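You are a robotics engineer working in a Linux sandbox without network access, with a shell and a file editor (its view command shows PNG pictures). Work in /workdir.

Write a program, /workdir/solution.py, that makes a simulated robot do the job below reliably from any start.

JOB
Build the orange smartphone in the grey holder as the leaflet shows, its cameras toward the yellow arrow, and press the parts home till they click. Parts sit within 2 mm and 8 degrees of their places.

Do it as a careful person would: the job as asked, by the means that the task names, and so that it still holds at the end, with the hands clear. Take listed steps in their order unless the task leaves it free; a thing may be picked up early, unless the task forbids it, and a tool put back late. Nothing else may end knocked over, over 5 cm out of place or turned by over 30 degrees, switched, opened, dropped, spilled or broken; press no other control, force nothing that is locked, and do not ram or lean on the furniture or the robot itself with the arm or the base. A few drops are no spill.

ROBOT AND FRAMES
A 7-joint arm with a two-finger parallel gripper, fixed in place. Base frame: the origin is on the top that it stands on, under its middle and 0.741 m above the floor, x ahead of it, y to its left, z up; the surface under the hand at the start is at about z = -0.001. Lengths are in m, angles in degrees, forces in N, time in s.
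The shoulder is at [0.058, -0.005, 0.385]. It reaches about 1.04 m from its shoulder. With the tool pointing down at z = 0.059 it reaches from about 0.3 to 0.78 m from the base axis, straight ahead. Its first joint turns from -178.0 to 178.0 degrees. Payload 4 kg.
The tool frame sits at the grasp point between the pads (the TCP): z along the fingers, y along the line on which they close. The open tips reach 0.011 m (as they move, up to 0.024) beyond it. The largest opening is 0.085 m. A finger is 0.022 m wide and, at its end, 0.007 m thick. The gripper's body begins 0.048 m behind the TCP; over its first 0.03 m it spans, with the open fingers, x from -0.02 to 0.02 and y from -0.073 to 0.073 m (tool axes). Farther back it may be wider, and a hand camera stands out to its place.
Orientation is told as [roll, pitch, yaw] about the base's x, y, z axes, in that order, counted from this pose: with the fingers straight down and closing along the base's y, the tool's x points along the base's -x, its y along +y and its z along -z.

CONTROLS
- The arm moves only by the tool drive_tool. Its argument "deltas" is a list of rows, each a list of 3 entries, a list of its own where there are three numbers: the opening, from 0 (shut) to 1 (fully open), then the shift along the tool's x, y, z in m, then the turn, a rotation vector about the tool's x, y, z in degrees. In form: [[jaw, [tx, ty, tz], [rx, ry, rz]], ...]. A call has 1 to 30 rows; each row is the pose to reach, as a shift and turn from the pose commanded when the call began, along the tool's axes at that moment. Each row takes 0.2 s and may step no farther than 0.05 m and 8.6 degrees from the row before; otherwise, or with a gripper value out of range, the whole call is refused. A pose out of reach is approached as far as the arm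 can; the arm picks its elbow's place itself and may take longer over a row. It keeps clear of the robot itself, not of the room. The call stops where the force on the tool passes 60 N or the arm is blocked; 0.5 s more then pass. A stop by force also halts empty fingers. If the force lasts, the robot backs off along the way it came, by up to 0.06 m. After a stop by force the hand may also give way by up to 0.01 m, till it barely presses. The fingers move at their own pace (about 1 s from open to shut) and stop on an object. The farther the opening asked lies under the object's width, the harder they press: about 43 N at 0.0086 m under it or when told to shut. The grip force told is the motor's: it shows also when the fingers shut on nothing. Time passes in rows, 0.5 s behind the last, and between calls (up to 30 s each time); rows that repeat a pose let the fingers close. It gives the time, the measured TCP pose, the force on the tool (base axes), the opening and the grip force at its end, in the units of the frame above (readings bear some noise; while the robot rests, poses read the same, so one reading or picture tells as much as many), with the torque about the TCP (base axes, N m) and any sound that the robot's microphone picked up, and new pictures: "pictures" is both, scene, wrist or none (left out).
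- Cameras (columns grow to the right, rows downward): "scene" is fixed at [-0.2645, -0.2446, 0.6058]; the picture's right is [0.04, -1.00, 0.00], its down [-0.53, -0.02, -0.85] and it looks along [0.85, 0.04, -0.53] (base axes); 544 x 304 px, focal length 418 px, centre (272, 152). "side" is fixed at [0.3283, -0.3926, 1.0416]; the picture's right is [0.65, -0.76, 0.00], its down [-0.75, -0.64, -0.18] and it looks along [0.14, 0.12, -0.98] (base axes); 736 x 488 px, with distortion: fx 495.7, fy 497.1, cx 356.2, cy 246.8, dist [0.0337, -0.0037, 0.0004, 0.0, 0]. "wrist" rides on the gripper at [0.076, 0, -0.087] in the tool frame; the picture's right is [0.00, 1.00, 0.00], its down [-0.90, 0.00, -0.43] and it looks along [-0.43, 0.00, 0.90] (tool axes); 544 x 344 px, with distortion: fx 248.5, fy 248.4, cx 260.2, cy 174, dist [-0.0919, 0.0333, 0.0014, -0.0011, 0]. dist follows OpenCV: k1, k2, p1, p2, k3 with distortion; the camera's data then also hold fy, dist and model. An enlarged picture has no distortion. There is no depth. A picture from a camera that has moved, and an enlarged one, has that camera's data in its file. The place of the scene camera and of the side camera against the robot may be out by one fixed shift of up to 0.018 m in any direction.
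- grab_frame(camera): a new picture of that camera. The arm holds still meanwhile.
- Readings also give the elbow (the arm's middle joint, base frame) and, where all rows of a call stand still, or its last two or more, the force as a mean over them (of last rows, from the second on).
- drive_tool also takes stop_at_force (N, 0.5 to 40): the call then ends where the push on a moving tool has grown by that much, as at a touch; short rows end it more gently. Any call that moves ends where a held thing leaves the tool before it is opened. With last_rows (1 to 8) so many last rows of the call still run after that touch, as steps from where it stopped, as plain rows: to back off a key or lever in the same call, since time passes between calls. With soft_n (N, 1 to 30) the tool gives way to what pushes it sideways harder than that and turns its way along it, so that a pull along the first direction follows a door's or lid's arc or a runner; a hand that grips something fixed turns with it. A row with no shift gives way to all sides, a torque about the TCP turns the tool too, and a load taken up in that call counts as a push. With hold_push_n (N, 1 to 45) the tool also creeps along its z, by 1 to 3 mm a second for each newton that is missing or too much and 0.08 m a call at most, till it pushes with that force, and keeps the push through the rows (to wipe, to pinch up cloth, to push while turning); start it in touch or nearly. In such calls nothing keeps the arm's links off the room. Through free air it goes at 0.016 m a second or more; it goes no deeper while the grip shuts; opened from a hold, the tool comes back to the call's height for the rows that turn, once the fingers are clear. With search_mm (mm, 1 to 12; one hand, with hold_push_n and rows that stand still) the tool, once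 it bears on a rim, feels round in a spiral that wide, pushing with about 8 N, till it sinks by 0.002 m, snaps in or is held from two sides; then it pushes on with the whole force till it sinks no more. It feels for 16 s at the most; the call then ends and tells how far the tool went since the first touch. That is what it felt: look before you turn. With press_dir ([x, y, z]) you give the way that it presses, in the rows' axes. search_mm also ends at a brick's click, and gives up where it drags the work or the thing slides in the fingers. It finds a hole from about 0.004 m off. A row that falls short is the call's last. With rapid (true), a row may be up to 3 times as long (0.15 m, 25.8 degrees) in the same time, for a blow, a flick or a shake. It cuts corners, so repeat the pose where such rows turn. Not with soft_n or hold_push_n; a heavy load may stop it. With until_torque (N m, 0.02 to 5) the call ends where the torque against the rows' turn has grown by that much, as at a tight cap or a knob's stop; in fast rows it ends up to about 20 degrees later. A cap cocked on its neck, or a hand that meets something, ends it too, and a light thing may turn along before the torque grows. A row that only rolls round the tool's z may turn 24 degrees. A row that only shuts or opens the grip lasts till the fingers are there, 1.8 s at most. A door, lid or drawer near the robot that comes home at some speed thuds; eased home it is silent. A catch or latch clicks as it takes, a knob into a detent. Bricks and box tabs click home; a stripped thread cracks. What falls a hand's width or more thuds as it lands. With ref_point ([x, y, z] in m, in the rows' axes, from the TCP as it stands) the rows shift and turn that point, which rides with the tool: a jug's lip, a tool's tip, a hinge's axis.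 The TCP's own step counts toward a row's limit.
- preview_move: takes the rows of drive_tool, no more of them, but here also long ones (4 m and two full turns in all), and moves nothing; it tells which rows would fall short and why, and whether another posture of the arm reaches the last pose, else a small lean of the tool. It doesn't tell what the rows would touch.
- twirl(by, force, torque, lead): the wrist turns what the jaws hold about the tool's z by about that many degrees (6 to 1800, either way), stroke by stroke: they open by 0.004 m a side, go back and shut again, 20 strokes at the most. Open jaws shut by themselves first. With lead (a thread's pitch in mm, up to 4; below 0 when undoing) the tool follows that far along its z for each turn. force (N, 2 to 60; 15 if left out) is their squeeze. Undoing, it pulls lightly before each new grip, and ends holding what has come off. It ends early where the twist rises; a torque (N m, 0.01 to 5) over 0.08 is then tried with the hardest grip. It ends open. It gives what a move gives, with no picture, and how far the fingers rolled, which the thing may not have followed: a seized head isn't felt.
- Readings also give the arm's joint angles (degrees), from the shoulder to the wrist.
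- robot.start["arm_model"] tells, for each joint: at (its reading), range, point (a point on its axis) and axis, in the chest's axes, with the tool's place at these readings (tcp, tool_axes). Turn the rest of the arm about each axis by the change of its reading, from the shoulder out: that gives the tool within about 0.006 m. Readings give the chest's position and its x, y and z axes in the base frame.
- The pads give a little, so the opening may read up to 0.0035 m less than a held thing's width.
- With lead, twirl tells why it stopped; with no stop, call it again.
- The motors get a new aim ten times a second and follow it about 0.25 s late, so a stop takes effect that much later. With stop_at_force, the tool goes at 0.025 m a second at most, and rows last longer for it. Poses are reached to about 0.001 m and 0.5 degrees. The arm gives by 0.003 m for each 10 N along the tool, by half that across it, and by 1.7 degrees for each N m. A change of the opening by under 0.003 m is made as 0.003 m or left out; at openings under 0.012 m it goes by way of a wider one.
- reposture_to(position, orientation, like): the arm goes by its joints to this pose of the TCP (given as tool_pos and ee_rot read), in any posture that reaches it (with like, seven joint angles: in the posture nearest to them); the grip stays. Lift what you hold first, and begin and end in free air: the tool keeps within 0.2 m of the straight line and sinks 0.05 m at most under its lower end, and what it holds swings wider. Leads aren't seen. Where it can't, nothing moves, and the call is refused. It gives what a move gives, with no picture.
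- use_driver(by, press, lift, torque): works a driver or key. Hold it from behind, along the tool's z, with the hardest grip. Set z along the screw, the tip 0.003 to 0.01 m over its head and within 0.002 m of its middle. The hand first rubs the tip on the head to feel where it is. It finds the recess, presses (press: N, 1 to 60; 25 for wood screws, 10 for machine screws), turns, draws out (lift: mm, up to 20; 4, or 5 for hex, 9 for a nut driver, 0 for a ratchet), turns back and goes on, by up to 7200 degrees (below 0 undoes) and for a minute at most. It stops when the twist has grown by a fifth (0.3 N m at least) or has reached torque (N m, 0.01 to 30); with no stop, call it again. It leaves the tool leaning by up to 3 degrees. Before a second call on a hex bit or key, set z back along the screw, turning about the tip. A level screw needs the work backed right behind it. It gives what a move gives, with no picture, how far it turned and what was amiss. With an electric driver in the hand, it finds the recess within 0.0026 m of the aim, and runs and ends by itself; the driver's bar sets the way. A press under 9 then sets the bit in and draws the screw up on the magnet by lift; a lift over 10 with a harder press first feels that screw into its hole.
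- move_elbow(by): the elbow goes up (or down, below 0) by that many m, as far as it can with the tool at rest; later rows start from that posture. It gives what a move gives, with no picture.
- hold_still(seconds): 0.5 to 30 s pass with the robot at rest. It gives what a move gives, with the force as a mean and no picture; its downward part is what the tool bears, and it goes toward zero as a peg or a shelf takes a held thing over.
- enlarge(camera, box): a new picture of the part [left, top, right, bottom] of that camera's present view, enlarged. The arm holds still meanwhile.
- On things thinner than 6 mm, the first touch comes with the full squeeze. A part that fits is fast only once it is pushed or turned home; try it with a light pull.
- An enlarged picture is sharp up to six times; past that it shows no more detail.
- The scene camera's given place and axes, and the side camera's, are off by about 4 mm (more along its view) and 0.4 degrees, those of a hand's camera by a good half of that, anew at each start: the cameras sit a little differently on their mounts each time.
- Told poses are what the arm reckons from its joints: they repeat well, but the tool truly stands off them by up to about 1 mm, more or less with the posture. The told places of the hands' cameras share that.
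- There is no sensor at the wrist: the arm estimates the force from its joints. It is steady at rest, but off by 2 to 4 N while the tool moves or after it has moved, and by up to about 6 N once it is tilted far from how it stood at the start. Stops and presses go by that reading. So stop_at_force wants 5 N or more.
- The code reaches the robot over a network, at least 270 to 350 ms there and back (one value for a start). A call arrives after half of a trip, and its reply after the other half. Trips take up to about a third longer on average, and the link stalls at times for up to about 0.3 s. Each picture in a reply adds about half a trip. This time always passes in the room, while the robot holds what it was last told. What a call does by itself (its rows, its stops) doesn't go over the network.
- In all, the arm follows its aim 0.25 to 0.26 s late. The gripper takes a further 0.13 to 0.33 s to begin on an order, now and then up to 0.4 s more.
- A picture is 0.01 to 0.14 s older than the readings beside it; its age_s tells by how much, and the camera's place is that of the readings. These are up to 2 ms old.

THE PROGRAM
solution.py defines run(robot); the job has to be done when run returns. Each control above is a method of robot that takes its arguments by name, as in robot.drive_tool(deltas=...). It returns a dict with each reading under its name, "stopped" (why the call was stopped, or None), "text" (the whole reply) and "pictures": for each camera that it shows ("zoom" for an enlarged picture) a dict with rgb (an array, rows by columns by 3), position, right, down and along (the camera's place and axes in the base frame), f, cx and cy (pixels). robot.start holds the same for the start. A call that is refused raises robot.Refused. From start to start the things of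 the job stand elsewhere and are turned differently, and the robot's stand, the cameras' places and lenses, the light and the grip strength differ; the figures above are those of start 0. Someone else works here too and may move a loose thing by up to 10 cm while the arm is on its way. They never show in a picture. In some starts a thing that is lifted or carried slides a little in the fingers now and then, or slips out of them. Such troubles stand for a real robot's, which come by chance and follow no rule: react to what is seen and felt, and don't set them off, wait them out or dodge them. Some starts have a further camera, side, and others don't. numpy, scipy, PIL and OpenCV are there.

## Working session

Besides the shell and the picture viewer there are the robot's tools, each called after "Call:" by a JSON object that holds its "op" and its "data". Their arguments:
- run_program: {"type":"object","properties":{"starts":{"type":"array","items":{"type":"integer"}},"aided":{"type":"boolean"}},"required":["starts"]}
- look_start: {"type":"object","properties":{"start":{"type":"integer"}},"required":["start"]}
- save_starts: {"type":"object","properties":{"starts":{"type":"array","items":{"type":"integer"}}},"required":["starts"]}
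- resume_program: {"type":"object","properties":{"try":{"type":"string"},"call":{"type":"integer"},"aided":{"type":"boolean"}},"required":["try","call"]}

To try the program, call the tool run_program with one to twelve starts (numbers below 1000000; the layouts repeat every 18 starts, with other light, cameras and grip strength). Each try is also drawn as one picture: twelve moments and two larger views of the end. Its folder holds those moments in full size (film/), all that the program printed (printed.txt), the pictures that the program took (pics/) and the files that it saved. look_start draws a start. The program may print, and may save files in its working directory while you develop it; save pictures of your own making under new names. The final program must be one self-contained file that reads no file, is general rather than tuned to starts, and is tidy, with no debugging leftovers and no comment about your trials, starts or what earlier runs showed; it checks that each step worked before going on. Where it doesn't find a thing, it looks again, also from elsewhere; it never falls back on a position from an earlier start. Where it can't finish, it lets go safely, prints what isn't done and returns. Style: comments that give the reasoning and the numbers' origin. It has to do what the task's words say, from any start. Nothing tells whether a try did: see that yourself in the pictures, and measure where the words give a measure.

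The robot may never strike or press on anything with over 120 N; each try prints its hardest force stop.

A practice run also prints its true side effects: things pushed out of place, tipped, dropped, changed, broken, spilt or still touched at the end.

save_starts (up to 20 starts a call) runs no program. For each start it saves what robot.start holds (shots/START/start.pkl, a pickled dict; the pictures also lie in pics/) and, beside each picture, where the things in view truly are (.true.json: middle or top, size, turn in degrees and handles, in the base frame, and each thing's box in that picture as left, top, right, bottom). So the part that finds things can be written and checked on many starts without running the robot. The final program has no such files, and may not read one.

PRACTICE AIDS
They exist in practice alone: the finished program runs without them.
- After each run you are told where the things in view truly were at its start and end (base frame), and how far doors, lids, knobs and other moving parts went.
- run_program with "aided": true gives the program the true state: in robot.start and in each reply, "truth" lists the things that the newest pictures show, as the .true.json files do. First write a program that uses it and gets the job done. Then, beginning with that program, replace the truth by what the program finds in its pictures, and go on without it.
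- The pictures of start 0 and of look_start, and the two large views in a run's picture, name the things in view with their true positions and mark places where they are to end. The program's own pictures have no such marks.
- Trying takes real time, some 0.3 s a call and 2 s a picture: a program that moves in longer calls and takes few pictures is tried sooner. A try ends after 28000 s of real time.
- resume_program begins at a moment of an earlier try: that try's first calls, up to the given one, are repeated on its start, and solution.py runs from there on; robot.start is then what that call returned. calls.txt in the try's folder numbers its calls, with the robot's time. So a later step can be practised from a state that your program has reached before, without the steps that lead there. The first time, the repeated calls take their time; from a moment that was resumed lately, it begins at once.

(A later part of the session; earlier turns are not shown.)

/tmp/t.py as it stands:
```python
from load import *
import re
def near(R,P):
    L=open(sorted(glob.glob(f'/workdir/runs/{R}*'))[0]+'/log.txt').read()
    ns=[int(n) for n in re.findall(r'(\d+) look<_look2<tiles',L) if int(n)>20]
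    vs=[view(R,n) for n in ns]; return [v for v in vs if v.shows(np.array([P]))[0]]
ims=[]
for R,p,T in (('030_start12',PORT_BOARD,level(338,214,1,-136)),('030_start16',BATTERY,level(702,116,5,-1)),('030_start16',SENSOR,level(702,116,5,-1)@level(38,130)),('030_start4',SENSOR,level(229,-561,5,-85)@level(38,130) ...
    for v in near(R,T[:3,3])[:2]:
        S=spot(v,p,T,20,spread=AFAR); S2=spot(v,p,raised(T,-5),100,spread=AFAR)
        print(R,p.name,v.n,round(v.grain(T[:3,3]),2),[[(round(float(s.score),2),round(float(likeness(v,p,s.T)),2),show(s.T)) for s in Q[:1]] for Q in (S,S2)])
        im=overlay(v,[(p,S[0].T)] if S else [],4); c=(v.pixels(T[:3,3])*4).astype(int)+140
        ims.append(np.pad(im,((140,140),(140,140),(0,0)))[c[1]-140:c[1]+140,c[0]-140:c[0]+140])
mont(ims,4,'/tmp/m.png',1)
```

```bash
cd /workdir && head -c 29000 src/6_job.py
```

```text
# ------------------------------------------------------------------- the job

PLAY = 2.5  # between a part and each open pad
BITE = 4.2  # with less of a part's side between them, the chamfered tips tend to ride up over it
SQUEEZE = 9.0  # an opening so far under a part's width gives the full grip
LEANS = sorted([*range(-20, 20, 4), *range(20, 61, 5)], key=abs)  # the camera is on the high side above 0
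OVER = (70, -46)  # the utmost leans at which the hand's body, and its camera, still clear the table


class Grip:
    """A way to hold a part.

    The pads close along the y axis of `origin`, a pose in the part's axes. The hand is shifted along
    the pads and leant about that axis. The tips' lowest corner is `foot` above the origin.
    """

    def __init__(self, width, origin, shift, lean, foot, side=BITE):
        self.width, self.origin, self.shift, self.lean, self.side = width, origin, shift, lean, side
        slope, tip = np.sin(np.radians(abs(lean))), fingertip(width)
        # Leaning pads meet the part only near their low corner; that stretch is centred.
        middle = np.sign(lean) * max(PAD - (side - foot) / max(2 * slope, 1e-6), 0) * np.cos(np.radians(lean))
        self.T = origin @ pose((shift - middle, 0, foot + PAD * slope), (0, lean, 0)) @ DOWN @ level(z=-tip)
        # The fingers' outline as (distance from the pad, height above the tip), from gripping to open.
        play = PLAY * (width > 0)
        outline = [(0.5, 0.9), (1.4, 0), (2.6, 0), (3.8, 0)] + [
            (u + play, h) for u, h in ((3.8, 0), (5.4, 1.6), (7, 3.2), (10, 10), (17, 25))]
        self.points = carry(self.T, [(x, s * (width / 2 + u), tip - h) for u, h in outline for s in (1, -1)
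                                     for x in np.linspace(-PAD - 0.8, PAD + 0.8, 12)])

    def bite(self, edge):
        """How deep between the pads some 3 mm of an edge lie; its points are 1 mm apart."""
        x, _, z = carry(inv(self.T), edge).T
        return np.sort((fingertip(self.width) - z) * (abs(x) < PAD))[-4]


def handles(shape, face, T):
    """The four ways to grip a face of a shape that lies at T, each for a hand that stands as upright as it can.

    Yields the grip's origin, the width, the length, the height, and points along the top edge.
    """
    for yaw in (0, 90, 180, 270):
        length, width = (face.h, face.w) if yaw % 180 else (face.w, face.h)
        middle, top = level(face.x, face.y, 0, yaw), min(face.z + 0.3, shape.height)
        righted = pose(turn=(0, np.degrees(np.arctan2(*(T @ middle)[2, [0, 2]])), 0))
        x, _, z = carry(inv(righted), [(u * length / 2, 0, v) for u in (-1, 1) for v in (0, top)]).T
        straight = max(length / 2 - face.r, 1.5)
        edge = carry(middle, [(u, 0, top) for u in np.linspace(-straight, straight, int(2 * straight) + 1)])
        yield middle @ righted @ pose((x.mean(), 0, z.min())), width, length, np.ptp(z), edge


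@dataclass
class Hold:
    """A part in the hand, and what is to become of it."""
    part: Model
    grip: Grip
    release: float  # the hand's lean if the part is laid aside
    direct: bool = False  # whether it can go straight to its seat
    T: np.ndarray = None  # its pose in the tool's axes


class Job:
    def __init__(self, robot):
        self.arm = Arm(robot)
        self.bench = Bench(robot, self.arm)
        self.at = self.bench.at
        self.hold = None
        self.built, self.clicked = [], []  # the steps that are done, and those of them that a catch holds
        self.tried = []  # the hand's poses in grips that failed

    def seat(self, step):
        return self.at[step.base] @ step.seat

    def travel(self, goal):
        self.arm.travel(goal, self.bench.table + CARRY)

    def above(self, T):
        return raised(T, max(self.bench.table + CARRY - T[2, 3], 12))

    def reaches(self, T):
        """Whether the arm gets to a pose and above it, short of the wrist's stops at 175 and 117 degrees."""
        arm, above = self.arm, self.above(T)
        return min(arm.leeway(T), arm.leeway(above)) > 4 and abs(arm.twist(T)) < 168 and arm.bend(above) < 105

    def feel(self, T, doubt):
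        """Touches down with the shut fingers on a surface within `doubt` of the tips' pose T; returns its height."""
        arm = self.arm
        arm.jaw = 0
        self.travel(raised(T @ DOWN, fingertip(0) + doubt + 2))
        if not arm.touch(2 * doubt + 8):
            raise Trouble("there is nothing under the fingers")
        return arm.T[2, 3] - fingertip(0)

    def prepare(self):
        """Finds the work, the true place of the hand's camera, and the holder's height."""
        arm, bench = self.arm, self.bench
        bench.find_holder()
        bench.survey([FRAME])
        if FRAME not in self.at:
            bench.search(FRAME)
        # The shut fingers stand out against the frame, and show where the camera sits on the hand.
        self.travel(arm.within_reach(arm.upright(*self.at[FRAME][:2, 3], bench.table + CARRY)))
        sides = np.array([[0, 0, 1, PAD], [1, 0, 0, 0], [0, 1, 0, 3.6], [0, 0, 0, 1.0]])
        view = arm.look(carry(arm.T @ sides, FINGERS.corners(8)))
        view.boxes = []
        sightings = spot(view, FINGERS, arm.T @ sides, 8, 0, (4, 4, 4, 0.01, 0.01, 0.01))
        if not sightings:
            raise Trouble("the camera does not make out the fingers")
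        arm.mount = pose(sides[:3, 3] - (inv(arm.T) @ sightings[0].T)[:3, 3]) @ arm.mount
        # The fingers are too small to tell the camera's distance well. The frame tells it, once it is touched.
        bench.examine(FRAME)
        height = self.feel(level(*carry(self.at[FRAME], (0, 0, FLOOR)), yaw_of(arm.T)), 4) - FLOOR
        arm.rise(12)
        bench.examine(FRAME)
        ray = sides[:3, 3] - arm.mount[:3, 3]
        arm.mount = pose(ray / ray[2] * (self.at[FRAME][2, 3] - height)) @ arm.mount
        bench.table = self.feel(arm.upright(*carry(self.at[HOLDER], (0, 0, BED))) @ DOWN, 12) - BED
        self.at[HOLDER][2, 3] = bench.table
        arm.move(arm.within_reach(raised(arm.T, 110) @ level(-30)))
        sightings = spot(arm.look(), HOLDER, self.at[HOLDER], 20, 10, FLAT)
        if not sightings or sightings[0].score < 0.4:
            raise Trouble("the holder is not where it seemed")
        self.at[HOLDER] = flattened(sightings[0].T)
        bench.survey([step.part for step in STEPS[1:]])

    def grips(self, part, leans):
        """The ways to take a part as it lies, each with the first of `leans` that works, and their costs."""
        arm, bench, T, shape = self.arm, self.bench, self.at[part], self.bench.shape(part)
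        ground = carry(T, shape.corners())[:, 2].min()
        on_stand = ground > bench.table + MAT + 2.5 and bench.vacant(T[:3, 3], 0, *(set(self.at) - {HOLDER}))
        # Off its stand the port board is too thin for the tips, and is taken by its socket.
        face = shape.faces[1 if shape is PORT_BOARD and not on_stand and tilt_of(T) < 8 else 0]
        for origin, width, length, side, edge in handles(shape, face, T):
            within = max(length / 2 - face.r - PAD, PAD - length / 2, 5.5)
            shifts = {s * shift for shift in (0, within / 2, within, length / 2 - face.r + PAD - 4.5) for s in (1, -1)}
            for shift, foot in itertools.product(shifts, {np.clip(side - BITE, -1.7, limit) for limit in (0.3, side)}):
                for lean in leans if width < OPEN - 10 else ():
                    grip = Grip(width, origin, shift, lean, foot, side)
                    hand, points = T @ grip.T, carry(T, grip.points)
                    if lean and foot > 0.3 or not self.reaches(hand):
                        continue
                    lift = max(bench.overlap(points, part), ground - STAND * on_stand - points[:, 2].min(),
                               (shape.height_at(grip.points) - grip.points[:, 2]).max(), 0)
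                    bite, doubts = grip.bite(edge) - lift, bench.doubts(hand)
                    if bite > 1 and doubts < 7 and bench.overlap(carry(hand, HULL), part) - lift < -4:
                        failed = sum(apart(hand, P) < 3 and abs(yaw_of(inv(hand) @ P)) < 20 for P in self.tried)
                        yield grip, (0.3 * abs(shift) / within + 2 * (abs(shift) > within) + abs(shift) / 40
                                     + abs(lean - leans[0]) / 8 + tilt_of(T @ origin) / 6 + 0.3 * (foot > 0.3)
                                     + 3 * max(BITE - bite, 0) + lift / 10 + 0.4 * doubts + 2 * failed
                                     + min(abs(arm.twist(hand) - arm.twist(arm.T)), 90) / 200)
                        break

    def plan(self, step):
        """The best way to take a part, or None if it is out of reach as it lies."""
        arm, bench, part, options = self.arm, self.bench, step.part, []
        T, shape = self.at[part], bench.shape(part)
        there = raised(self.seat(step), max(step.proud, min(step.mouth, 1.4)) + 0.4)
        for grip, cost in self.grips(part, LEANS):
            flat = np.degrees(np.arctan2(grip.T[2, 0], -grip.T[2, 2]))
            options.append((cost + 12, Hold(part, grip, np.clip(flat, -25, max(grip.lean, 25)))))
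            if shape is part and tilt_of(T) < 0.5 and abs(grip.lean) <= 12 and self.reaches(there @ grip.T):
                drop = max(bench.overlap(carry(there, grip.points), part), 0)
                swing = abs(arm.twist(there @ grip.T) - arm.twist(T @ grip.T))
                options.append((cost + 1.5 * drop + 0.4 * bench.doubts(there @ grip.T) + swing / 600,
                                Hold(part, grip, grip.lean, direct=True)))
            # A part that stands on a side is tipped onto its back, from the pads' lower corner.
            way = -round(grip.origin[1, 0])
            if shape in part.overturned[1:] and way and abs(grip.lean) < 5:
                options.append((cost + way * grip.shift / 5 - way, Hold(part, grip, np.clip(55 * way, OVER[1], OVER[0]))))
        # A part on its face is taken by a hand that leans one way, and let go leaning the other way.
        for grip, cost in self.grips(part, OVER[:1]) if shape is part.overturned[0] else ():
            if bench.roomy(T @ grip.T, part):
                options.append((cost - grip.shift / 5 + abs(arm.twist(T @ grip.T)) / 60, Hold(part, grip, OVER[1])))
        return min(options, key=lambda option: option[0])[1] if options else None

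    def swing(self, part):
        """Draws the near end of a far part round, so that a leaning hand can take it by its sides."""
        arm, T = self.arm, flattened(self.at[part])
        if part.size[0] > part.size[1]:
            T = T @ level(yaw=90)
        width, length = sorted(part.size)
        across, along, _ = np.sign(carry(inv(T), arm.shoulder))
        start = level(*carry(T, (-across * (width / 2 + 18), along * 0.38 * length, 0)))
        poses = (start @ Grip(0, level(yaw=arm.heading(start @ DOWN)), 0, lean, 16, 16).T for lean in LEANS)
        goal = next((P for P in poses if self.reaches(raised(P, -16))), None)
        if goal is None:
            self.bench.mirages.append((part, T))
        else:
            arm.jaw = 0
            self.travel(goal)
            arm.touch(26)
            arm.rise(4.5)  # the first 2.5 mm only unload the joints
            arm.drive(line(arm.T, pose(T[:3, 0] * across * (16 + 0.3 * length)) @ arm.T, 4), stop_at_force=12)
            arm.move(self.above(arm.T))
        self.bench.lose(part, T)

    def approach(self, step):
        """Goes above a part until a look from there confirms the way to take it; returns that way and the view."""
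        arm, bench, part, view = self.arm, self.bench, step.part, None
        for _ in range(10):
            if part not in self.at:
                bench.search(part)
            hold = self.plan(step)
            if hold is None and arm.leeway(arm.upright(*self.at[part][:3, 3])) < 30:
                self.swing(part)
                continue
            goal = self.above(self.at[part] @ hold.grip.T if hold else arm.upright(*self.at[part][:3, 3]))
            if hold and view and arm.is_at(goal, 16):
                return hold, view
            arm.jaw = min(hold.grip.width + 30, OPEN) if hold else OPEN  # out of the camera's way
            self.travel(goal)
            view = bench.examine(part)
        raise Trouble(f"there is no way to take the {part.name}")

    def pick(self, step):
        arm, bench, part = self.arm, self.bench, step.part
        hold, view = self.approach(step)
        T, shape, grip = self.at[part], bench.shape(part), hold.grip
        points = carry(T, grip.points)
        ground = points[:, 2].min() + bench.overlap(points, part)
        start = raised(T @ grip.T, max(ground - points[:, 2].min(), 0) + 4)
        arm.jaw = grip.width + 2 * PLAY
        arm.follow(line(arm.T, raised(start, grip.side + 4)) + [raised(start, grip.side + 2), raised(start, grip.side - 1), start])
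        # The camera is vague about heights, so the open fingers feel for the ground, unless a loose part is there.
        if bench.vacant(points, 0, part, HOLDER, *(done.part for done in self.built)).all() and arm.touch(STAND + 14):
            tips = carry(arm.T, [(x, y * (arm.opening / 2 + 2.6), fingertip(arm.opening))
                                 for x in (-PAD, PAD) for y in (-1, 1)])[:, 2]
            ground = min(tips.mean(), tips.min() + 0.2)
        stand = ground + STAND - 3.0 * (part is NARROW_BRACKET)  # its legs hang over its stand
        height = min(ground - max(shape.height_at(grip.points).max(), 0), stand,
                     T[2, 3] + bench.overlap(carry(T, shape.corners(0.5)[::2]), part), key=lambda z: abs(z - T[2, 3]))
        if tilt_of(T) < 0.5 and abs(height - T[2, 3]) < (2.5 if shape is part else 6):
            T = self.at[part] = flattened(fit(shape, [view], view.slide(T, height), FLAT)[0])
            if height == stand:
                half = np.append(part.size * (0.3, 0.4) + 0.4, 0)  # a stand is 0.6 by 0.8 of its part
                bench.stands.setdefault(part, (raised(T, ground + STAND - height), -half, half))
        else:
            hold.direct = False  # how it would sit in the hand is too uncertain: it is laid flat first
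        lift = ground - carry(T, grip.points)[:, 2].min() + 0.1
        arm.settle(raised(T @ grip.T, max(lift, 0)), carry(inv(grip.T), shape.corners()), (0.45, 0.45, 0.25))
        hold.T, self.hold = inv(arm.T) @ T, hold
        arm.grip(grip.width + 1.5)
        arm.grip(grip.width - SQUEEZE)
        if abs(arm.opening - grip.width + 0.3) > 1.4:
            self.tried.append(arm.T)
            raise Trouble(f"the fingers missed the {part.name}")
        del self.at[part]
        arm.drive([raised(arm.T, 2), raised(arm.T, 5)] + line(raised(arm.T, 5), self.above(arm.T), 10))

    def check_hold(self, view):
        """Measures how the part sits in the hand. The pads centre it, but it may slide along them."""
        arm, hold = self.arm, self.hold
        planned = inv(hold.grip.T)
        guess = arm.T @ planned @ flattened(hold.grip.T @ hold.T)
        for sighting in spot(view, hold.part, guess, 5, 3, (2, 2, 0.01, 0.5, 0.5, 2)):
            T = inv(arm.T) @ sighting.T
            if sighting.score > 0.45 and abs(T[1, 3] - planned[1, 3]) < 1 and arm.opening > hold.grip.width - 2:
                hold.T = T
                return
        raise Trouble(f"the {hold.part.name} does not sit in the fingers")

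    def let_go(self):
        arm, hold = self.arm, self.hold
        self.at[hold.part], self.hold = arm.T @ hold.T, None
        arm.grip(hold.grip.width + 2 * PLAY - 1)
        arm.rise(hold.grip.side + 9)

    def can_turn_over(self, T):
        """Whether a hand that leans all the way could take something from about T."""
        hands = (T @ Grip(0, np.eye(4), shift, OVER[0], 0).T for shift in (-10, 10))
        return all(self.reaches(hand) and self.bench.roomy(hand, None) for hand in hands)

    def lay_aside(self):
        """Lays the held part on bare table, where the hand can take it again as it likes."""
        arm, bench, hold, part = self.arm, self.bench, self.hold, self.hold.part
        hand = pose(turn=(0, hold.release, 0)) @ DOWN
        corners = carry(hand @ hold.T, bench.shape(part).corners())
        lowest = min(corners[:, 2].min(), carry(hand @ inv(hold.grip.T), hold.grip.points)[:, 2].min())
        hand = level(*-corners.mean(0)[:2], -lowest) @ hand
        half = np.ptp(corners, axis=0) / 2 + (12 if part.size.max() > 80 else 22)
        footprint = lattice(np.eye(4), 7, 1 / 7).reshape(-1, 3) * half
        still_overturned = bench.shape(part) is part.overturned[0] and hold.release != OVER[1]

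        def fits(place):
            return (self.reaches(place @ hand) and bench.bare(carry(place, footprint)).all()
                    and (-26 < hold.release < 46 or bench.roomy(place @ hand, None))
                    and (not still_overturned or self.can_turn_over(place)))

        points = carry(self.at[HOLDER], [(x, y, 0) for x in range(-300, 401, 15) for y in range(-300, 141, 15)])
        places = [arm.upright(*point, twist) @ DOWN for point in points[bench.bare(points)]
                  if arm.leeway(raised(arm.upright(*point), 25)) > 25 for twist in range(-125, 126, 25)]
        places.sort(key=lambda place: apart(place, arm.T) + 2 * abs(arm.twist(place @ DOWN) - arm.twist(arm.T)))
        places = list(itertools.islice(filter(fits, places), 40))
        if not places:
            raise Trouble(f"there is no room to lay the {part.name} down")
        place = min(places, key=lambda place: bench.doubts(place @ hand))
        self.travel(raised(place @ hand, 6))
        arm.touch(16)
        self.let_go()
        if abs(hold.release - hold.grip.lean) > 40 or tilt_of(self.at[part]) > 5:
            bench.note(part, part, place)  # it has toppled, and how is left to the next look

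    def locate(self, base, view):
        """Measures the thing that a part goes onto, and with it all that is built on it."""
        boxes = view.boxes
        view.boxes = boxes + [step.part.box(self.at[step.part], 0.6) for step in STEPS
                              if step.part in self.at and step.part is not base and step.base in (base, MAIN_BOARD)]
        T, share = fit(base, [view], self.at[base], (1, 1, 0.01, 0.05, 0.05, 1), 1.2)
        view.boxes = boxes
        if share < 0.3 and base is not HOLDER:  # which is screwed down
            raise Trouble(f"the {base.name} is not where it was")
        self.at[base] = flattened(T)
        for step in self.built:
            if step.part not in (base, FRAME):
                self.at[step.part] = self.seat(step)

    def place(self, step):
        arm, hold, part = self.arm, self.hold, step.part

        def aim():
            there = raised(self.seat(step), step.mouth + 0.55)
            fingers = carry(there @ inv(hold.T) @ inv(hold.grip.T), hold.grip.points)
            return raised(there, max(self.bench.overlap(fingers, part) + 0.35, 0))

        hidden = part is COVER  # it hides the frame, which is therefore measured from beside it
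        self.travel(arm.within_reach(raised(aim(), 7) @ inv(hold.T) @ level(0, 75 * hidden, -20 * hidden)))
        if hidden:
            view = arm.look(carry(self.at[step.base], step.base.corners(3)))
            view.boxes.append(part.box(arm.T @ hold.T, 1))
            self.locate(step.base, view)
            arm.move(raised(aim(), 7) @ inv(hold.T))
        for k in range(10):
            view = arm.look(carry(aim(), part.corners(24)))
            self.check_hold(view)
            if not hidden:
                view.boxes.append(part.box(arm.T @ hold.T, 1))
                self.locate(step.base, view)
            # The seats leave 0.3 mm all round, and the bevels a little more.
            miss = abs(carry(inv(aim()) @ arm.T @ hold.T, part.corners()) - part.corners()).max(0)
            if k and miss[:2].max() < 0.22 + 0.02 * k and miss[2] < 0.6 + 0.1 * k:
                break
            goal, corners, entry = aim() @ inv(hold.T), carry(hold.T, part.corners()), aim()[:3, :3] @ step.entry
            arm.jog(goal, corners, (0.13, 0.13, 0.35), entry)
            arm.settle(goal, corners, (0.3, 0.3, 0.35), entry)
        if step.mouth > 2:
            arm.touch(step.mouth + 5)
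        self.let_go()

    def look_down_on(self, thing, T):
        """A picture from almost straight above; the larger the thing, the farther up and aside the fingers go."""
        arm, size = self.arm, thing.size.max()
        arm.jaw = 0
        over = level(*T[:2, 3], self.bench.table + CARRY + 0.55 * max(size - 25, 0), yaw_of(arm.T)) @ DOWN
        if tilt_of(arm.T) > 15 or abs(arm.twist(over)) > 165 or apart(arm.T, over) > 150:
            over = arm.upright(*over[:3, 3], np.clip(arm.twist(arm.T), -120, 120))
        self.travel(arm.within_reach(over @ level(-45)))
        return arm.look(carry(T, thing.corners(max(20 - size / 8, 5))))

    def inspect(self, step):
        """Measures a part near its seat; returns how far its middle, and its worst corner, are from their places."""
        part, seat = step.part, self.seat(step)
        view = self.look_down_on(part, seat)
        sightings = spot(view, part, raised(seat, max(step.proud, 0.5)), 10, 25, FLAT)
        if not sightings or sightings[0].score < 0.45:
            self.at[part] = seat
            self.bench.examine(part)
            raise Trouble(f"the {part.name} does not lie flat at its seat")
        self.bench.note(part, part, flattened(sightings[0].T))
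        if part is not COVER:
            self.locate(step.base, view)
        miss = inv(self.seat(step)) @ self.at[part]
        return norm(miss[:2, 3]), abs(carry(miss, part.corners()) - part.corners())[:, :2].max()

    def put_finger_on(self, part, T):
        """Touches the middle of a part that lies at about T; returns how much higher it truly lies."""
        arm, top = self.arm, FLOOR if part is FRAME else part.height
        grips = [Grip(0, level(yaw=yaw), shift, 0, top) for yaw in (0, 90, 180, 270) for shift in (0, -3.5, 3.5, -7, 7)]
        grip = min(grips, key=lambda g: (
            100 * (not self.reaches(T @ g.T)) + 5 * max(self.bench.overlap(carry(T, g.points), part) + 1.9, 0)
            + abs(g.shift) / 20 + abs(arm.twist(T @ g.T) - arm.twist(arm.T)) / 200))
        return self.feel(raised(T @ grip.T @ DOWN, -fingertip(0)), 3) - T[2, 3] - top

    def nudge(self, step, wiggle):
        """Drags a part to its seat under a fingertip, which bears on it with about 4 N more than a touch."""
        arm, T = self.arm, self.at[step.part]
        self.put_finger_on(step.part, T)
        seat, start = self.seat(step), raised(arm.T, -1.5)
        end = raised(seat, T[2, 3] - seat[2, 3]) @ inv(T) @ start
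        circle = [level(0.9 * np.cos(t), 0.9 * np.sin(t)) @ end for t in np.repeat(np.linspace(0, 2 * np.pi, 7), 2)]
        arm.drive([start, start] + line(start, end, 0.7, 2)[:22] + [end], rest=1)
        if wiggle:
            arm.drive(circle + [end])
        arm.rise(12)

    def press(self, step):
        """Presses a part home with the shut fingers; returns whether it lay all the way down."""
        arm, part, seat, clicks = self.arm, step.part, self.seat(step), self.arm.clicks
        proud = self.put_finger_on(part, raised(seat, 1.4)) + 1.4
        start = arm.T
        if part is FRAME and abs(proud) < 1:
            self.at[FRAME][2, 3] = seat[2, 3] + proud
        for _ in range(13):
            # A catch needs up to 45 N. A part that has dropped in is only made sure of.
            if arm.clicks > clicks or arm.force[2] > (53 if step.proud else 12):
                break
            # The joints give so that the tips drift sideways as they press; each step takes that back.
            drift = start[:2, 3] - arm.T[:2, 3] + arm.force[:2] / 8
            arm.drive([level(*drift, -3 if arm.force[2] < 40 else -2) @ arm.T], rest=1)
        arm.rise(arm.force[2] / 1.75 + 8)
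        return proud < 0.6

    def seat_part(self, step):
        """Gets a part that lies at its seat home."""
        arm, clicks, play = self.arm, self.arm.clicks, 1.0 * (step.part is FRAME)
        for k in range(5):
            middle, corner = self.inspect(step)
            if arm.clicks == clicks and middle < 0.8 + play and corner < 1.0 + play and self.press(step):
                break
            if arm.clicks > clicks:
                break
            self.nudge(step, wiggle=k > 0 or middle < 0.8)
        else:
            raise Trouble(f"the {step.part.name} does not go home as it lies")
        self.built.append(step)
        if arm.clicks > clicks:
            self.clicked.append(step)

    def audit(self):
        """Parts without a catch may have been knocked out of their pockets; those are no longer counted as built."""
        view = self.look_down_on(FRAME, self.at[FRAME])
        for step in self.built[1:]:
            part, seat = step.part, self.seat(step)
            if step in self.clicked or self.bench.overlap(carry(seat, [(0, 0, part.height)]), part) > 0:
                continue
            if not any(s.score > 0.45 and apart(s.T, seat) < 1.2 for s in spot(view, part, seat, 3, 6, FLAT)):
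                self.built.remove(step)
                self.seat_part(step)

    def lies_at_seat(self, step):
        miss = inv(self.seat(step)) @ self.at[step.part]
        return norm(miss[:2, 3]) < 9 and abs(yaw_of(miss)) < 25

    def fit_part(self, step):
        lost = step.part not in self.at
        if lost:
            self.bench.search(step.part)
        if not (lost and self.lies_at_seat(step)):
            self.pick(step)
            if not self.hold.direct:
                self.lay_aside()
                return
            self.place(step)
        self.seat_part(step)
        if step.base in (FRAME, MAIN_BOARD) and step.part is not COVER:
            self.audit()

    def recover(self):
        """Gets the hand empty and clear after a step that went wrong."""
        arm, hold = self.arm, self.hold
        if hold and hold.part in self.at:
            self.hold = None
            arm.grip(hold.grip.width + 2 * PLAY)
        elif hold and (arm.opening < hold.grip.width - 3 or "left the tool" in str(arm.stopped)):
            self.hold = None
            self.bench.lose(hold.part, arm.T @ hold.T)
        arm.move(arm.within_reach(self.above(arm.T)))
        if self.hold:
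            self.lay_aside()

    def build(self):
        tries = dict.fromkeys(STEPS, 0)
        while len(self.built) < len(STEPS):
            step = next(step for step in STEPS if step not in self.built)
            tries[step] += 1
            if tries[step] > 14:
                raise Trouble(f"the {step.part.name} does not go in")
            try:
                if self.hold or self.arm.stopped:
                    self.recover()
                self.fit_part(step)
            except Trouble as trouble:
                print(f"{trouble}; trying again")


def run(robot):
    job = Job(robot)
    job.prepare()
    job.build()
    job.arm.move(job.arm.within_reach(raised(job.arm.T, 120)))
```

```bash
cd /workdir && tail -c +29001 src/6_job.py
```

```text
(no output)
```

```bash
cd /workdir && cat dev/wrap.py dev/s.py dev/l.sh dev/v.sh dev/sub.py dev/load.py dev/x0.py dev/x12.py dev/t.py; ls runs | tail -30; du -sh runs; df -h . | tail -1
```

```text
# ---- DEV WRAPPER
import pickle, sys, time, traceback, os
np.set_printoptions(precision=2, suppress=True, linewidth=200)
_log = open('log.txt', 'w', buffering=1); _N = [0]; TRUTH = {}
def show(T): return str(np.r_[T[:3, 3], yaw_of(T), tilt_of(T)].round(2).tolist())
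def dbg(*a): print('   #', *a, file=_log)
class _Robot:
    def __init__(s, r):
        s._r = r; s.start = r.start; s.Refused = r.Refused
        for t in r.start.get('truth') or []: TRUTH[t['name']] = t
    def __getattr__(s, n):
        def call(**k):
            _N[0] += 1
            who = '<'.join(f.name for f in traceback.extract_stack()[::-1][1:7] if f.name not in ('command', '_drive2', '_pick2'))
            try: r = getattr(s._r, n)(**k)
            except s.Refused as e: print(_N[0], n, who, 'REFUSED', e, file=_log); raise
            for t in r.get('truth') or []: TRUTH[t['name']] = t
            o = {a: b for a, b in k.items() if a not in ('deltas', 'camera', 'position', 'orientation', 'like')}
            if 'tool_pos' in r:
                extra = {a: b for a, b in r.items() if a not in s.start and a not in ('truth', 'pictures') and 'mean' not in a and 'joints allow' not in a and 'stopped' not in a}
                odd = [l for l in r['text'].split('\n') if l.split(':')[0] not in r and not l.startswith('stopped')]
                if odd: extra['TEXT'] = odd
                print(_N[0], who, len(k.get('deltas', [])), o or '', 't', r['time'], (np.array(r['tool_pos']) * 1000).round(1).tolist(), r['ee_rot'], 'F', r['contact_force'], 'o', round(r['opening'] * 1000, 1), r['gripper_force'],
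                      np.round(r['joint angles']).astype(int).tolist() if 'travel' in who else '', (r['stopped'] or '')[11:50], extra or '', file=_log)
            else: print(_N[0], who, o, file=_log)
            return r
        return call
os.makedirs('v', exist_ok=True)
_look = Arm.look
def _look2(s, *a, **k):
    v = _look(s, *a, **k); v.n = _N[0]; v.tool = s.T
    d = dict(v.__dict__); d['rgb'] = np.clip(v.rgb + .5, 0, 255).astype(np.uint8); pickle.dump(d, open(f'v/{v.n}.pkl', 'wb'))
    return v
Arm.look = _look2
def draw(v, model, T):
    if not hasattr(v, 'im'): v.im = np.ascontiguousarray(np.clip(v.rgb[..., ::-1], 0, 255).astype(np.uint8))
    P = carry(T, edges_of(model, T, v.T[:3, 3])[0])
    for p in v.pixels(P)[v.shows(P)]: cv2.circle(v.im, tuple(int(round(x * 16)) for x in p), 10, (0, 255, 255), -1, cv2.LINE_AA, 4)
    cv2.putText(v.im, str(getattr(v, 'n', 0)), (4, 18), 0, .6, (255, 0, 255), 2); cv2.imwrite(f'v/{getattr(v, "n", 0)}.jpg', v.im)
_fit = fit
def fit(model, views, T, *a, **k):
    R, share = _fit(model, views, T, *a, **k)
    who = traceback.extract_stack()[-2].name
    if who != 'spot':
        dbg('fit', who, model.name, [getattr(v, 'n', 0) for v in views], show(R), 'd', (inv(T) @ R)[:3, 3], turn_of(inv(T) @ R), 'share %.2f' % share)
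        for v in views: draw(v, model, R)
    return R, share
_spot = spot
def spot(view, model, *a, **k):
    t = time.process_time(); S = _spot(view, model, *a, **k)
    if S and S[0].score > .25 and not any(f.name in ("survey", "find_holder", "search", "readings", "audit") for f in traceback.extract_stack()): dbg('spot', model.name, getattr(view, 'n', 0), [(round(float(s.score), 2), show(s.T)) for s in S[:2]], '%.1fs' % (time.process_time() - t)); draw(view, model, S[0].T)
    return S
def _wrap(cls, name, after):
    f = getattr(cls, name)
    def g(s, *a, **k):
        r = f(s, *a, **k); after(s, r, *a); return r
    setattr(cls, name, g)
_wrap(Job, 'plan', lambda s, h, step: dbg('RES plan', step.part.name, ([step.part] + step.part.overturned).index(s.bench.shape(step.part)), show(s.at[step.part]), h and ('w', h.grip.width, 'yaw', round(yaw_of(h.grip.T)), 'shift', round(float(h.grip.shift), 1), 'lean', h.grip.lean, 'foot 0', 'turn', 0 if h.direct else f'tip{h.release:.0f}', 'doubts', int(s.bench.doubts(s.at[step.part] @ h.grip.T)))))
_wrap(Job, 'inspect', lambda s, m, step: dbg('RES inspect', _N[0], step.part.name, show(inv(s.seat(step)) @ s.at[step.part])))
_wrap(Job, 'nudge', lambda s, m, step: dbg('RES nudge', _N[0]))
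_wrap(Job, 'feel', lambda s, z, T, d: dbg('RES feel', _N[0], 'z %.2f off %.2f' % (z, z - T[2, 3])))
_wrap(Job, 'check_hold', lambda s, r, v: dbg('RES hold', v.n, (s.hold.grip.T @ s.hold.T)[:3, 3], turn_of(s.hold.grip.T @ s.hold.T), 'o %.1f' % s.arm.opening))
_wrap(Bench, 'search', lambda s, r, p: dbg('RES search', _N[0], show(s.at[p]), 'cpu %.0f' % time.process_time()))
_wrap(Bench, 'examine', lambda s, r, p: dbg('RES examine', r.n, ([p] + p.overturned).index(s.shape(p)), show(s.at[p])))
_wrap(Bench, 'readings', lambda s, r, p, v, *a: (dbg('readings', v.n, [(round(float(x.score), 2), ([p] + p.overturned).index(x.shape), show(x.T)) for x in r[:2]]), r and draw(v, r[0].shape, r[0].T)))
_wrap(Job, 'swing', lambda s, r, p: dbg('RES swing'))
_wrap(Bench, 'survey', lambda s, r, *a: dbg('RES survey', _N[0], 'missing', [x.name for x in a[0] if x not in s.at], 'cpu %.0f' % time.process_time()))
MODELS = {m.name: m for m in [HOLDER] + [x.part for x in STEPS]}
_fp = Job.fit_part; _ALL = list(STEPS)
def _fp2(s, step):
    os.makedirs('state', exist_ok=True)
    pickle.dump(dict(at={m.name: T for m, T in s.at.items()}, built=[_ALL.index(x) for x in s.built], clicked=[_ALL.index(x) for x in s.clicked], steps=[_ALL.index(x) for x in STEPS], table=s.bench.table, mount=s.arm.mount, jaw=s.arm.jaw, stands={m.name: b for m, b in s.bench.stands.items()}, last={m.name: b for m, b in s.bench.last.items()}, n=_N[0],
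                     start=_START[0], over=[({k: x for k, x in v.__dict__.items() if k not in ('rgb', 'im')}, a) for v, a in s.bench.overviews]), open(f'state/{_N[0]}.pkl', 'wb'))
    dbg('RES ======', step.part.name, 'call', _N[0], 'real %.0f' % (time.time() - _T0))
    if os.path.exists('/workdir/STOP') or step.part.name == CFG.get('stop'): raise SystemExit('stop')
    _TRIES[step] = _TRIES.get(step, 0) + 1
    if _TRIES[step] > CFG.get('tries', 99):
        if step.part is FRAME: raise SystemExit('tries')
        print('SKIP'); STEPS[:] = [x for x in STEPS if x is not step and x.base is not step.part]; return
    return _fp(s, step)
_TRIES = {}
Job.fit_part = _fp2
_START = [None]; _T0 = time.time()
import json
CFG = json.load(open('/workdir/dev/cfg.json'))
_prep = Job.prepare
def _prep2(s):
    if not _STATE: return _prep(s)
    d = _STATE[0]; s.arm.read(_STATE[1]); s.arm.mount, s.arm.jaw, s.bench.table = d['mount'], d['jaw'], d['table']; s.bench.stands, s.bench.last = ({MODELS[k]: b for k, b in d[f].items()} for f in ('stands', 'last'))
    s.at.update({MODELS[k]: T for k, T in d['at'].items()}); s.built, s.clicked, STEPS[:] = ([_ALL[k] for k in d[f]] for f in ('built', 'clicked', 'steps'))
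    for vd, a in d['over']:
        v = View.__new__(View); v.__dict__ = vd; s.bench.overviews.append((v, a))
Job.prepare = _prep2
_STATE = []
_run0 = run
def _run(robot):
    if 'arm_model' not in robot.start:
        d = pickle.load(open(CFG['state'], 'rb')); _STATE[:] = d, robot.start; robot.start = d['start']; _N[0] = d['n']
    _START[0] = robot.start
    if CFG.get('only'): STEPS[:] = [x for x in STEPS if any(k in x.part.name for k in CFG['only'])]
    _run0(robot)
def run(robot):
    t = time.time()
    global print
    _print = print
    def print(*a, **k):
        if 'file' in k or str(a[0]).startswith('calls'): _print(*a, **k)
        if 'file' not in k: _print('>>>', *a, file=_log)
    try: _run(_Robot(robot))
    except BaseException: print(traceback.format_exc()[-100:]); dbg(traceback.format_exc())
    print('calls', _N[0], 'real %.0f cpu %.0f' % (time.time() - t, time.process_time()))
import builtins; print = builtins.print
# forced drops for testing the recovery: cfg "drop" = chance per first carry
_rng = np.random.default_rng(); _DROP = [None, set()]
_drive = Arm.drive; _pick = Job.pick
def _pick2(s, step):
    _DROP[0] = None
    if step not in _DROP[1] and _rng.random() < CFG.get('drop', 0):
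        _DROP[1].add(step); _DROP[0] = int(_rng.choice([_rng.integers(2, 8), _rng.integers(8, 24), _rng.integers(8, 24), _rng.integers(24, 45)]))
    _pick(s, step)
def _drive2(s, poses, rest=3, **o):
    if _DROP[0] is not None and s.holds() and s.opening > s.jaw + 5 and len(poses) > 1:
        if _DROP[0] < len(poses):
            k, _DROP[0] = _DROP[0], None; dbg('RES drop')
            steps = [inv(s.T) @ T for T in (poses + poses[-1:] * 3)[:k + 4]]
            s.command('drive_tool', True, deltas=[[(s.jaw if j <= k else min(s.opening + 8, OPEN)) / OPEN, (S[:3, 3] / 1000).tolist(), turn_of(S).tolist()] for j, S in enumerate(steps)])
            s.stopped = 'the held thing left the tool'; raise Trouble('forced')
        _DROP[0] -= len(poses)
    _drive(s, poses, rest, **o)
if CFG.get('drop'): Arm.drive = _drive2; Job.pick = _pick2
#!/usr/bin/env python3
# summary of runs: s.py 022 [-q]
import sys,glob,re
for r in sorted(glob.glob(f'/workdir/runs/{sys.argv[1]}*')):
    out=[r.split('/')[-1]]; lastF=0
    for l in open(r+'/log.txt'):
        l=re.sub(r'np.float64\(([^)]*)\)',r'\1',l.strip())
        if m:=re.match(r'# RES ====== (.*) call (\d+)',l): out.append(f'{m[2]} {m[1][:9]}:')
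        elif m:=re.match(r"# RES plan .*'yaw', (\S+), 'shift', (\S+), 'lean', (\S+), 'foot (\S+)', 'turn', (\S+), 'doubts', (\d+)",l):
            out[-1]=re.sub(r' \(y[^)]*\)$','',out[-1])+f' (y{m[1]}'+(f' s{float(m[2]):.0f}' if float(m[2]) else '')+(f' L{m[3]}' if m[3]!='0' else '')+(' aside' if m[5]=='None' else ' aside'+m[5] if 'tip' in m[5] else '')+(f' d{m[6]}' if m[6]!='0' else '')+')'
        elif m:=re.match(r'# RES inspect .*\[(.*)\]',l): v=eval(m[1]); out[-1]+=f' [{v[0]:.1f} {v[1]:.1f} {v[3]:.0f}]'.replace('0.','.')
        elif m:=re.match(r'# RES feel .* off (\S+)',l): out[-1]+=f' z{float(m[1]):.1f}'
        elif m:=re.match(r'# RES survey (\d+) missing (.*) cpu',l): out[-1]+=f' SURVEY@{m[1]}{m[2]}'
        elif l.startswith('# RES nudge'): out[-1]+=' NUDGE'
        elif l.startswith('# RES swing'): out[-1]+=' SWING'
        elif l.startswith('# RES drop'): out[-1]+=' DROP'
        elif m:=re.match(r'# RES search (\d+)',l): out[-1]+=f' S@{m[1]}'
        elif m:=re.match(r'# RES examine (\d+) (\d) \[(.*)\]',l): v=eval(m[3]); out[-1]+=(f' {("back","side","side")[int(m[2])-1]}@{m[1]}' if m[2]!='0' else f' tilt{v[4]:.0f}@{m[1]}' if v[4]>.5 else '')
        elif l.startswith('>>>'): out[-1]+=' !'+l[4:70].replace('; trying again','').replace('the ','')
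        elif m:=re.search(r"^\d+ drive<(\w+).*F \[\S+ \S+ (\S+)\].*'heard': '([^']*)'",l): out[-1]+=f' {m[3]}@{float(m[2]):.0f}'+('' if m[1]=='press' else '/'+m[1])
    if '-q' in sys.argv: out=[o for k,o in enumerate(out) if k==0 or '!' in o or 'aside' in o or (k+1<len(out) and out[k+1].split(':')[0].split(' ',1)[1]==o.split(':')[0].split(' ',1)[1])]
    print('\n'.join(out))
#!/bin/bash
# l.sh [run] [from to] : log of the run, compact
r=$(ls -d /workdir/runs/${1}* | head -1); sed -e 's/<run//g' -e 's/<<module>//' -e 's/, / /g' -e 's/  */ /g' -e 's/^\([0-9]*\) drive</\1 /' -e 's/np.float64(\([^)]*\))/\1/g' -e 's/<fit_part//; s/<_fp2//; s/<build//; s/<_look2//; s/<g / /; s/: the force on the tool changed b//' -e "s/'//g" $r/log.txt | awk -v a=${2:-0} -v b=${3:-99999} '/^[0-9]+ /{n=$1} n+0>=a && n+0<=b' | cut -c1-190
#!/bin/bash
# v.sh run cols scale n...
rm -f /tmp/m.png; r=$(ls -d /workdir/runs/${1}* | head -1); c=$2; s=$3; shift 3
python3 - "$r" $c $s "$@" <<'P'
import sys,os,pickle,cv2,numpy as np
sys.path.insert(0,'/workdir/dev'); from mont import mont
r=sys.argv[1]; ims=[]
for n in sys.argv[4:]:
    f=f'{r}/v/{n}.jpg'
    if os.path.exists(f): ims.append(cv2.imread(f))
    else:
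        im=np.ascontiguousarray(pickle.load(open(f'{r}/v/{n.strip("r")}.pkl','rb'))['rgb'][...,::-1]); cv2.putText(im,n,(4,18),0,.6,(255,0,255),2); ims.append(im)
mont(ims,int(sys.argv[2]),'/tmp/m.png',float(sys.argv[3]))
P
def sub(f,*pairs):
    f='/workdir/'+f; s=open(f).read()
    for a,b in zip(pairs[::2],pairs[1::2]):
        if isinstance(a,tuple): i=s.index(a[0]); j=s.index(a[1],i) if a[1] else len(s); s=s[:i]+b+s[j:]
        else: assert s.count(a)==1,(f,a,s.count(a)); s=s.replace(a,b)
    open(f,'w').write(s)
import glob,sys,types,pickle,json,time
sys.path.insert(0,'/workdir/dev')
from mont import mont
open('/tmp/S.py','w').write(''.join(open(f).read() for f in sorted(glob.glob('/workdir/src/*.py'))))
sys.path.insert(0,'/tmp')
from S import *
np.set_printoptions(precision=2,suppress=True,linewidth=200)
def show(T): return np.r_[T[:3,3],yaw_of(T),tilt_of(T)].round(1)
def truth(i):
    T={}
    for f in glob.glob(f'/workdir/shots/{i}/pics/*.true.json'):
        for t in json.load(open(f))['things']: T[t['name']]=t
    return T
def view(run,n):
    d=pickle.load(open(sorted(glob.glob(f'/workdir/runs/{run}*'))[0]+f'/v/{n}.pkl','rb')); v=View.__new__(View); v.__dict__=d; v.rgb=v.rgb.astype(np.float32); return v
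def overlay(v,items,scale=2):
    im=cv2.resize(np.ascontiguousarray(v.rgb[...,::-1].astype(np.uint8)),None,fx=scale,fy=scale,interpolation=cv2.INTER_CUBIC)
    for model,T in items:
        P=carry(T,edges_of(model,T,v.T[:3,3])[0])
        for p in v.pixels(P)[v.shows(P)]: cv2.circle(im,tuple(int(round(((x+.5)*scale-.5)*16)) for x in p),14,(0,255,255),-1,cv2.LINE_AA,4)
    return im

import json,glob
def saved_truth(i):
    T={}
    for f in glob.glob(f'/workdir/shots/{i}/pics/*.true.json'):
        for t in json.load(open(f))['things']: T[t['name']]=level(t['centre'][0]*1000,t['centre'][1]*1000,t['foot_top_z'][0]*1000,t['yaw'])
    return T
def grip_pose(model,yaw,depth,lean=0,offset=0):
    w=model.size[1 if yaw%180==0 else 0]; s=np.sin(np.radians(abs(lean)))
    xc=np.sign(lean)*(PAD-min(PAD,depth/max(s,1e-6)/2))*np.cos(np.radians(lean))
    top=RIM if model is FRAME else model.faces[0].z+.3
    return level(yaw=yaw)@pose((offset-xc,0,top-depth+PAD*s),(0,lean,0))@DOWN@level(z=-fingertip(w)),w
def calibrate(arm,T):
    arm.jaw=0; arm.travel(arm.upright(*carry(T,(-6,-8,FLOOR+fingertip(0)+20))),60); m0=arm.mount
    side=np.array([[0,0,1,PAD],[1,0,0,0],[0,1,0,3.6],[0,0,0,1.]])
    v=arm.look(carry(arm.T@side,FINGERS.corners(8))); v.boxes=[]
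    S=inv(arm.T)@spot(v,FINGERS,arm.T@side,8,0,(4,4,4,.01,.01,.01))[0].T
    arm.mount=pose(side[:3,3]-S[:3,3])@arm.mount; dbg('cal',(inv(m0)@arm.mount)[:3,3])
    v=arm.look(carry(T,FRAME.corners(8))); T=spot(v,FRAME,T,15,10,(3,3,5,.3,.3,5))[0].T
    arm.move(arm.upright(*carry(T,(-6,-8,FLOOR+fingertip(0)+6)))); arm.touch(14)
    v=arm.look(carry(T,FRAME.corners(3))); T=fit(FRAME,[v],T,(2,2,2,.5,.5,1))[0]
    dz=carry(inv(T)@arm.T,(0,0,fingertip(0)))[2]-FLOOR; ray=side[:3,3]-arm.mount[:3,3]
    arm.mount=pose(-ray*dz/ray[2])@arm.mount; dbg('dz',dz,(inv(m0)@arm.mount)[:3,3]); T=arm.T@arm.mount@inv(v.T)@T; arm.rise(30)
    return level(*T[:3,3],yaw_of(T))
def pick(arm,model,T,G,w):
    arm.jaw=min(w+16,OPEN)
    arm.travel(raised(T@G,25)@level(-50),85)
    v1=arm.look(carry(T,model.corners(10))); T1=spot(v1,model,T,10,15)[0].T; T1=level(*T1[:2,3],T[2,3],yaw_of(T1))
    arm.move(raised(T1@G,25)); arm.move(raised(T1@G,6))
    v2=arm.look(carry(T1,model.corners(3)))
    fit(model,[v1],T1,(2,2,3,.1,.1,3)); fit(model,[v2],T1,(2,2,3,.1,.1,3))
    T2,_=fit(model,[v2,v1],T1,(2,2,.4,.1,.1,3))
    arm.settle(T2@G,.4,.4); arm.rise((T2@G)[2,3]-arm.T[2,3]); H=inv(arm.T)@T2; dbg('off',(H@G)[:3,3],turn_of(H@G))
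    arm.grip(w+3); arm.grip(w-4); arm.rise(25)
    v=arm.look(carry(arm.T@H,model.corners(3))); fit(model,[v],arm.T@H,(2,2,2,3,3,3))
    return inv(arm.T)@fit(model,[v],arm.T@H,(1,1,.2,.5,.5,2))[0]
def place(arm,model,H,w,base,B,seat,boxes):
    arm.travel(raised(B@seat@inv(H),15)@level(-45),85)
    near=lambda: carry(B@seat,model.corners(22))
    v=arm.look(near()); v.boxes+=[model.box(arm.T@H,1)]+[m.box(B@S,.6) for m,S in boxes]; B=fit(base,[v],B,(2,2,1,.1,.1,1),2)[0]
    arm.move(raised(B@seat@inv(H),15)); arm.move(raised(B@seat@inv(H),6))
    v2=arm.look(near()); H=inv(arm.T)@fit(model,[v2],arm.T@H,(1,1,.1,.5,.5,2))[0]
    v2.boxes+=[model.box(arm.T@H,1)]+[m.box(B@S,.6) for m,S in boxes]; B=fit(base,[v2,v],B,(1,1,1,.1,.1,1))[0]
    arm.settle(B@seat@inv(H),.15,.25); arm.touch(14)
    E=inv(B@seat)@arm.T@H; dbg('at touch',E[:3,3],turn_of(E))
    v=arm.look(carry(B@seat,model.corners(6))); fit(model,[v],arm.T@H,(1,1,.1,.5,.5,2))
    return B

def zset(arm,z):
    for k in range(6):
        d=z-arm.T[2,3]
        if k and abs(d)<.2: break
        arm.drive(([raised(arm.T,3)]*2 if k else [])+[raised(arm.T,d*(1 if k==0 else .5))]*3)
def pick(arm,model,T,G,w):
    arm.jaw=min(w+12,OPEN); arm.travel(raised(T@G,8),75)
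    v=arm.look(carry(T,model.corners(5))); T=spot(v,model,T,6,15,(2,2,.01,.1,.1,5))[0].T
    arm.settle(T@G,.4,.5); zset(arm,(T@G)[2,3]); H=inv(arm.T)@T
    arm.grip(w+2); arm.grip(w-3); arm.rise(20)
    v=arm.look(carry(arm.T@H,model.corners(3)))
    return inv(arm.T)@fit(model,[v],arm.T@H,(1,1,.01,.5,.5,2))[0]
def place(arm,model,H,w,base,B,seat,boxes):
    arm.travel(raised(B@seat@inv(H),7),75)
    v2=arm.look(carry(B@seat,model.corners(16))); H=inv(arm.T)@fit(model,[v2],arm.T@H,(1,1,.01,.5,.5,2))[0]
    v2.boxes+=[model.box(arm.T@H,1)]+[m.box(B@S,.6) for m,S in boxes]; B=fit(base,[v2],B,(1,1,.02,.1,.1,1),1.5)[0]
    arm.settle(B@seat@inv(H),.15,.25); arm.touch(14)
    E=inv(B@seat)@arm.T@H; dbg('RES at touch',model.name,E[:3,3],turn_of(E))
    return B

def run(robot):
    global BITE
    job = Job(robot); arm = job.arm
    job.prepare()
    modes = [(3.1, 9), (4.0, 9), (4.0, 3)]
    for k, step in enumerate(STEPS[::-1]):
        for j in range(3):
            BITE, squeeze = modes[j]; n = -1
            try:
                job.pick(step); top = arm.T; n = 0
                arm.grip(job.hold.grip.width - squeeze)
                for n in range(5):
                    arm.drive([level(*d) @ top for d in [(0, 0, 4), (2, 2, 4), (0, 0, 4), (0, 0, 0), (0, 0, 0), (30, 0, 0), (60, 0, 0), (30, 0, 0), (0, 0, 0)] * 3])
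                h0 = job.hold.T
                job.check_hold(arm.look(carry(arm.T @ job.hold.T, step.part.corners(10))))
                dbg('TEST', step.part.name, BITE, squeeze, 'ok', (job.hold.T - h0)[:2, 3])
                back = raised(top, job.bench.table + MAT + STAND + 4 - (top @ job.hold.T)[2, 3])
                arm.move(back); arm.touch(10); job.let_go()
            except Trouble as t:
                dbg('TEST', step.part.name, BITE, squeeze, 'FAIL', n, str(t)[:60]); job.hold = None; job.at.pop(step.part, None)
                arm.grip(60); arm.move(job.above(arm.T)); break
    print('\n' * 30)
from load import *
class R: start=pickle.load(open('/workdir/shots/13/start.pkl','rb'))
job=Job(R); b=job.bench
d=pickle.load(open('/workdir/runs/024_start13/state/100.pkl','rb'))
M={m.name:m for m in [HOLDER]+[x.part for x in STEPS]}
job.at.update({M[k]:T for k,T in d['at'].items()}); b.table=d['table']
for vd,a,c in d['over']:
    v=View.__new__(View); v.__dict__=vd; b.overviews.append((v,(a,c,c)))
for s in STEPS[1:]:
    p=s.part; T=job.at[p].copy(); T[2,3]=b.table+(10.8 if p not in (COVER,WIDE_BRACKET) else 0); b.note(p,p,T)
    t=time.time(); h=job.plan(s); print(p.name,round(yaw_of(h.grip.T)),h.grip.shift,h.grip.lean,h.direct,'%.1fs'%(time.time()-t),end=' | ')
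    if p in (PORT_BOARD,REAR_CAMERA,SENSOR):
        for sh in [p]+p.overturned:
            b.note(p,sh,raised(T,-7)); h=job.plan(s); print(h and (h.grip.width,round(yaw_of(h.grip.T)),h.grip.shift,h.grip.lean,float(h.release),h.direct),end='')
    print(); b.note(p,p,job.seat(s)); job.built.append(s)
022_start13
022_start3
022_start7
023_start13
023_start3
023_start7
024_start13
024_start3
024_start5
024_start7
025_start3
026_start13
026_start7
027_start13
027_start3
027_start7
028_start3
028_start7
029_start0
029_start1
029_start16
029_start2
029_start4
029_start8
030_start10
030_start12
030_start16
030_start4
031_start10
031_start4
4.1G	runs
/dev/vda        252G  5.7G   76G   7% /
```

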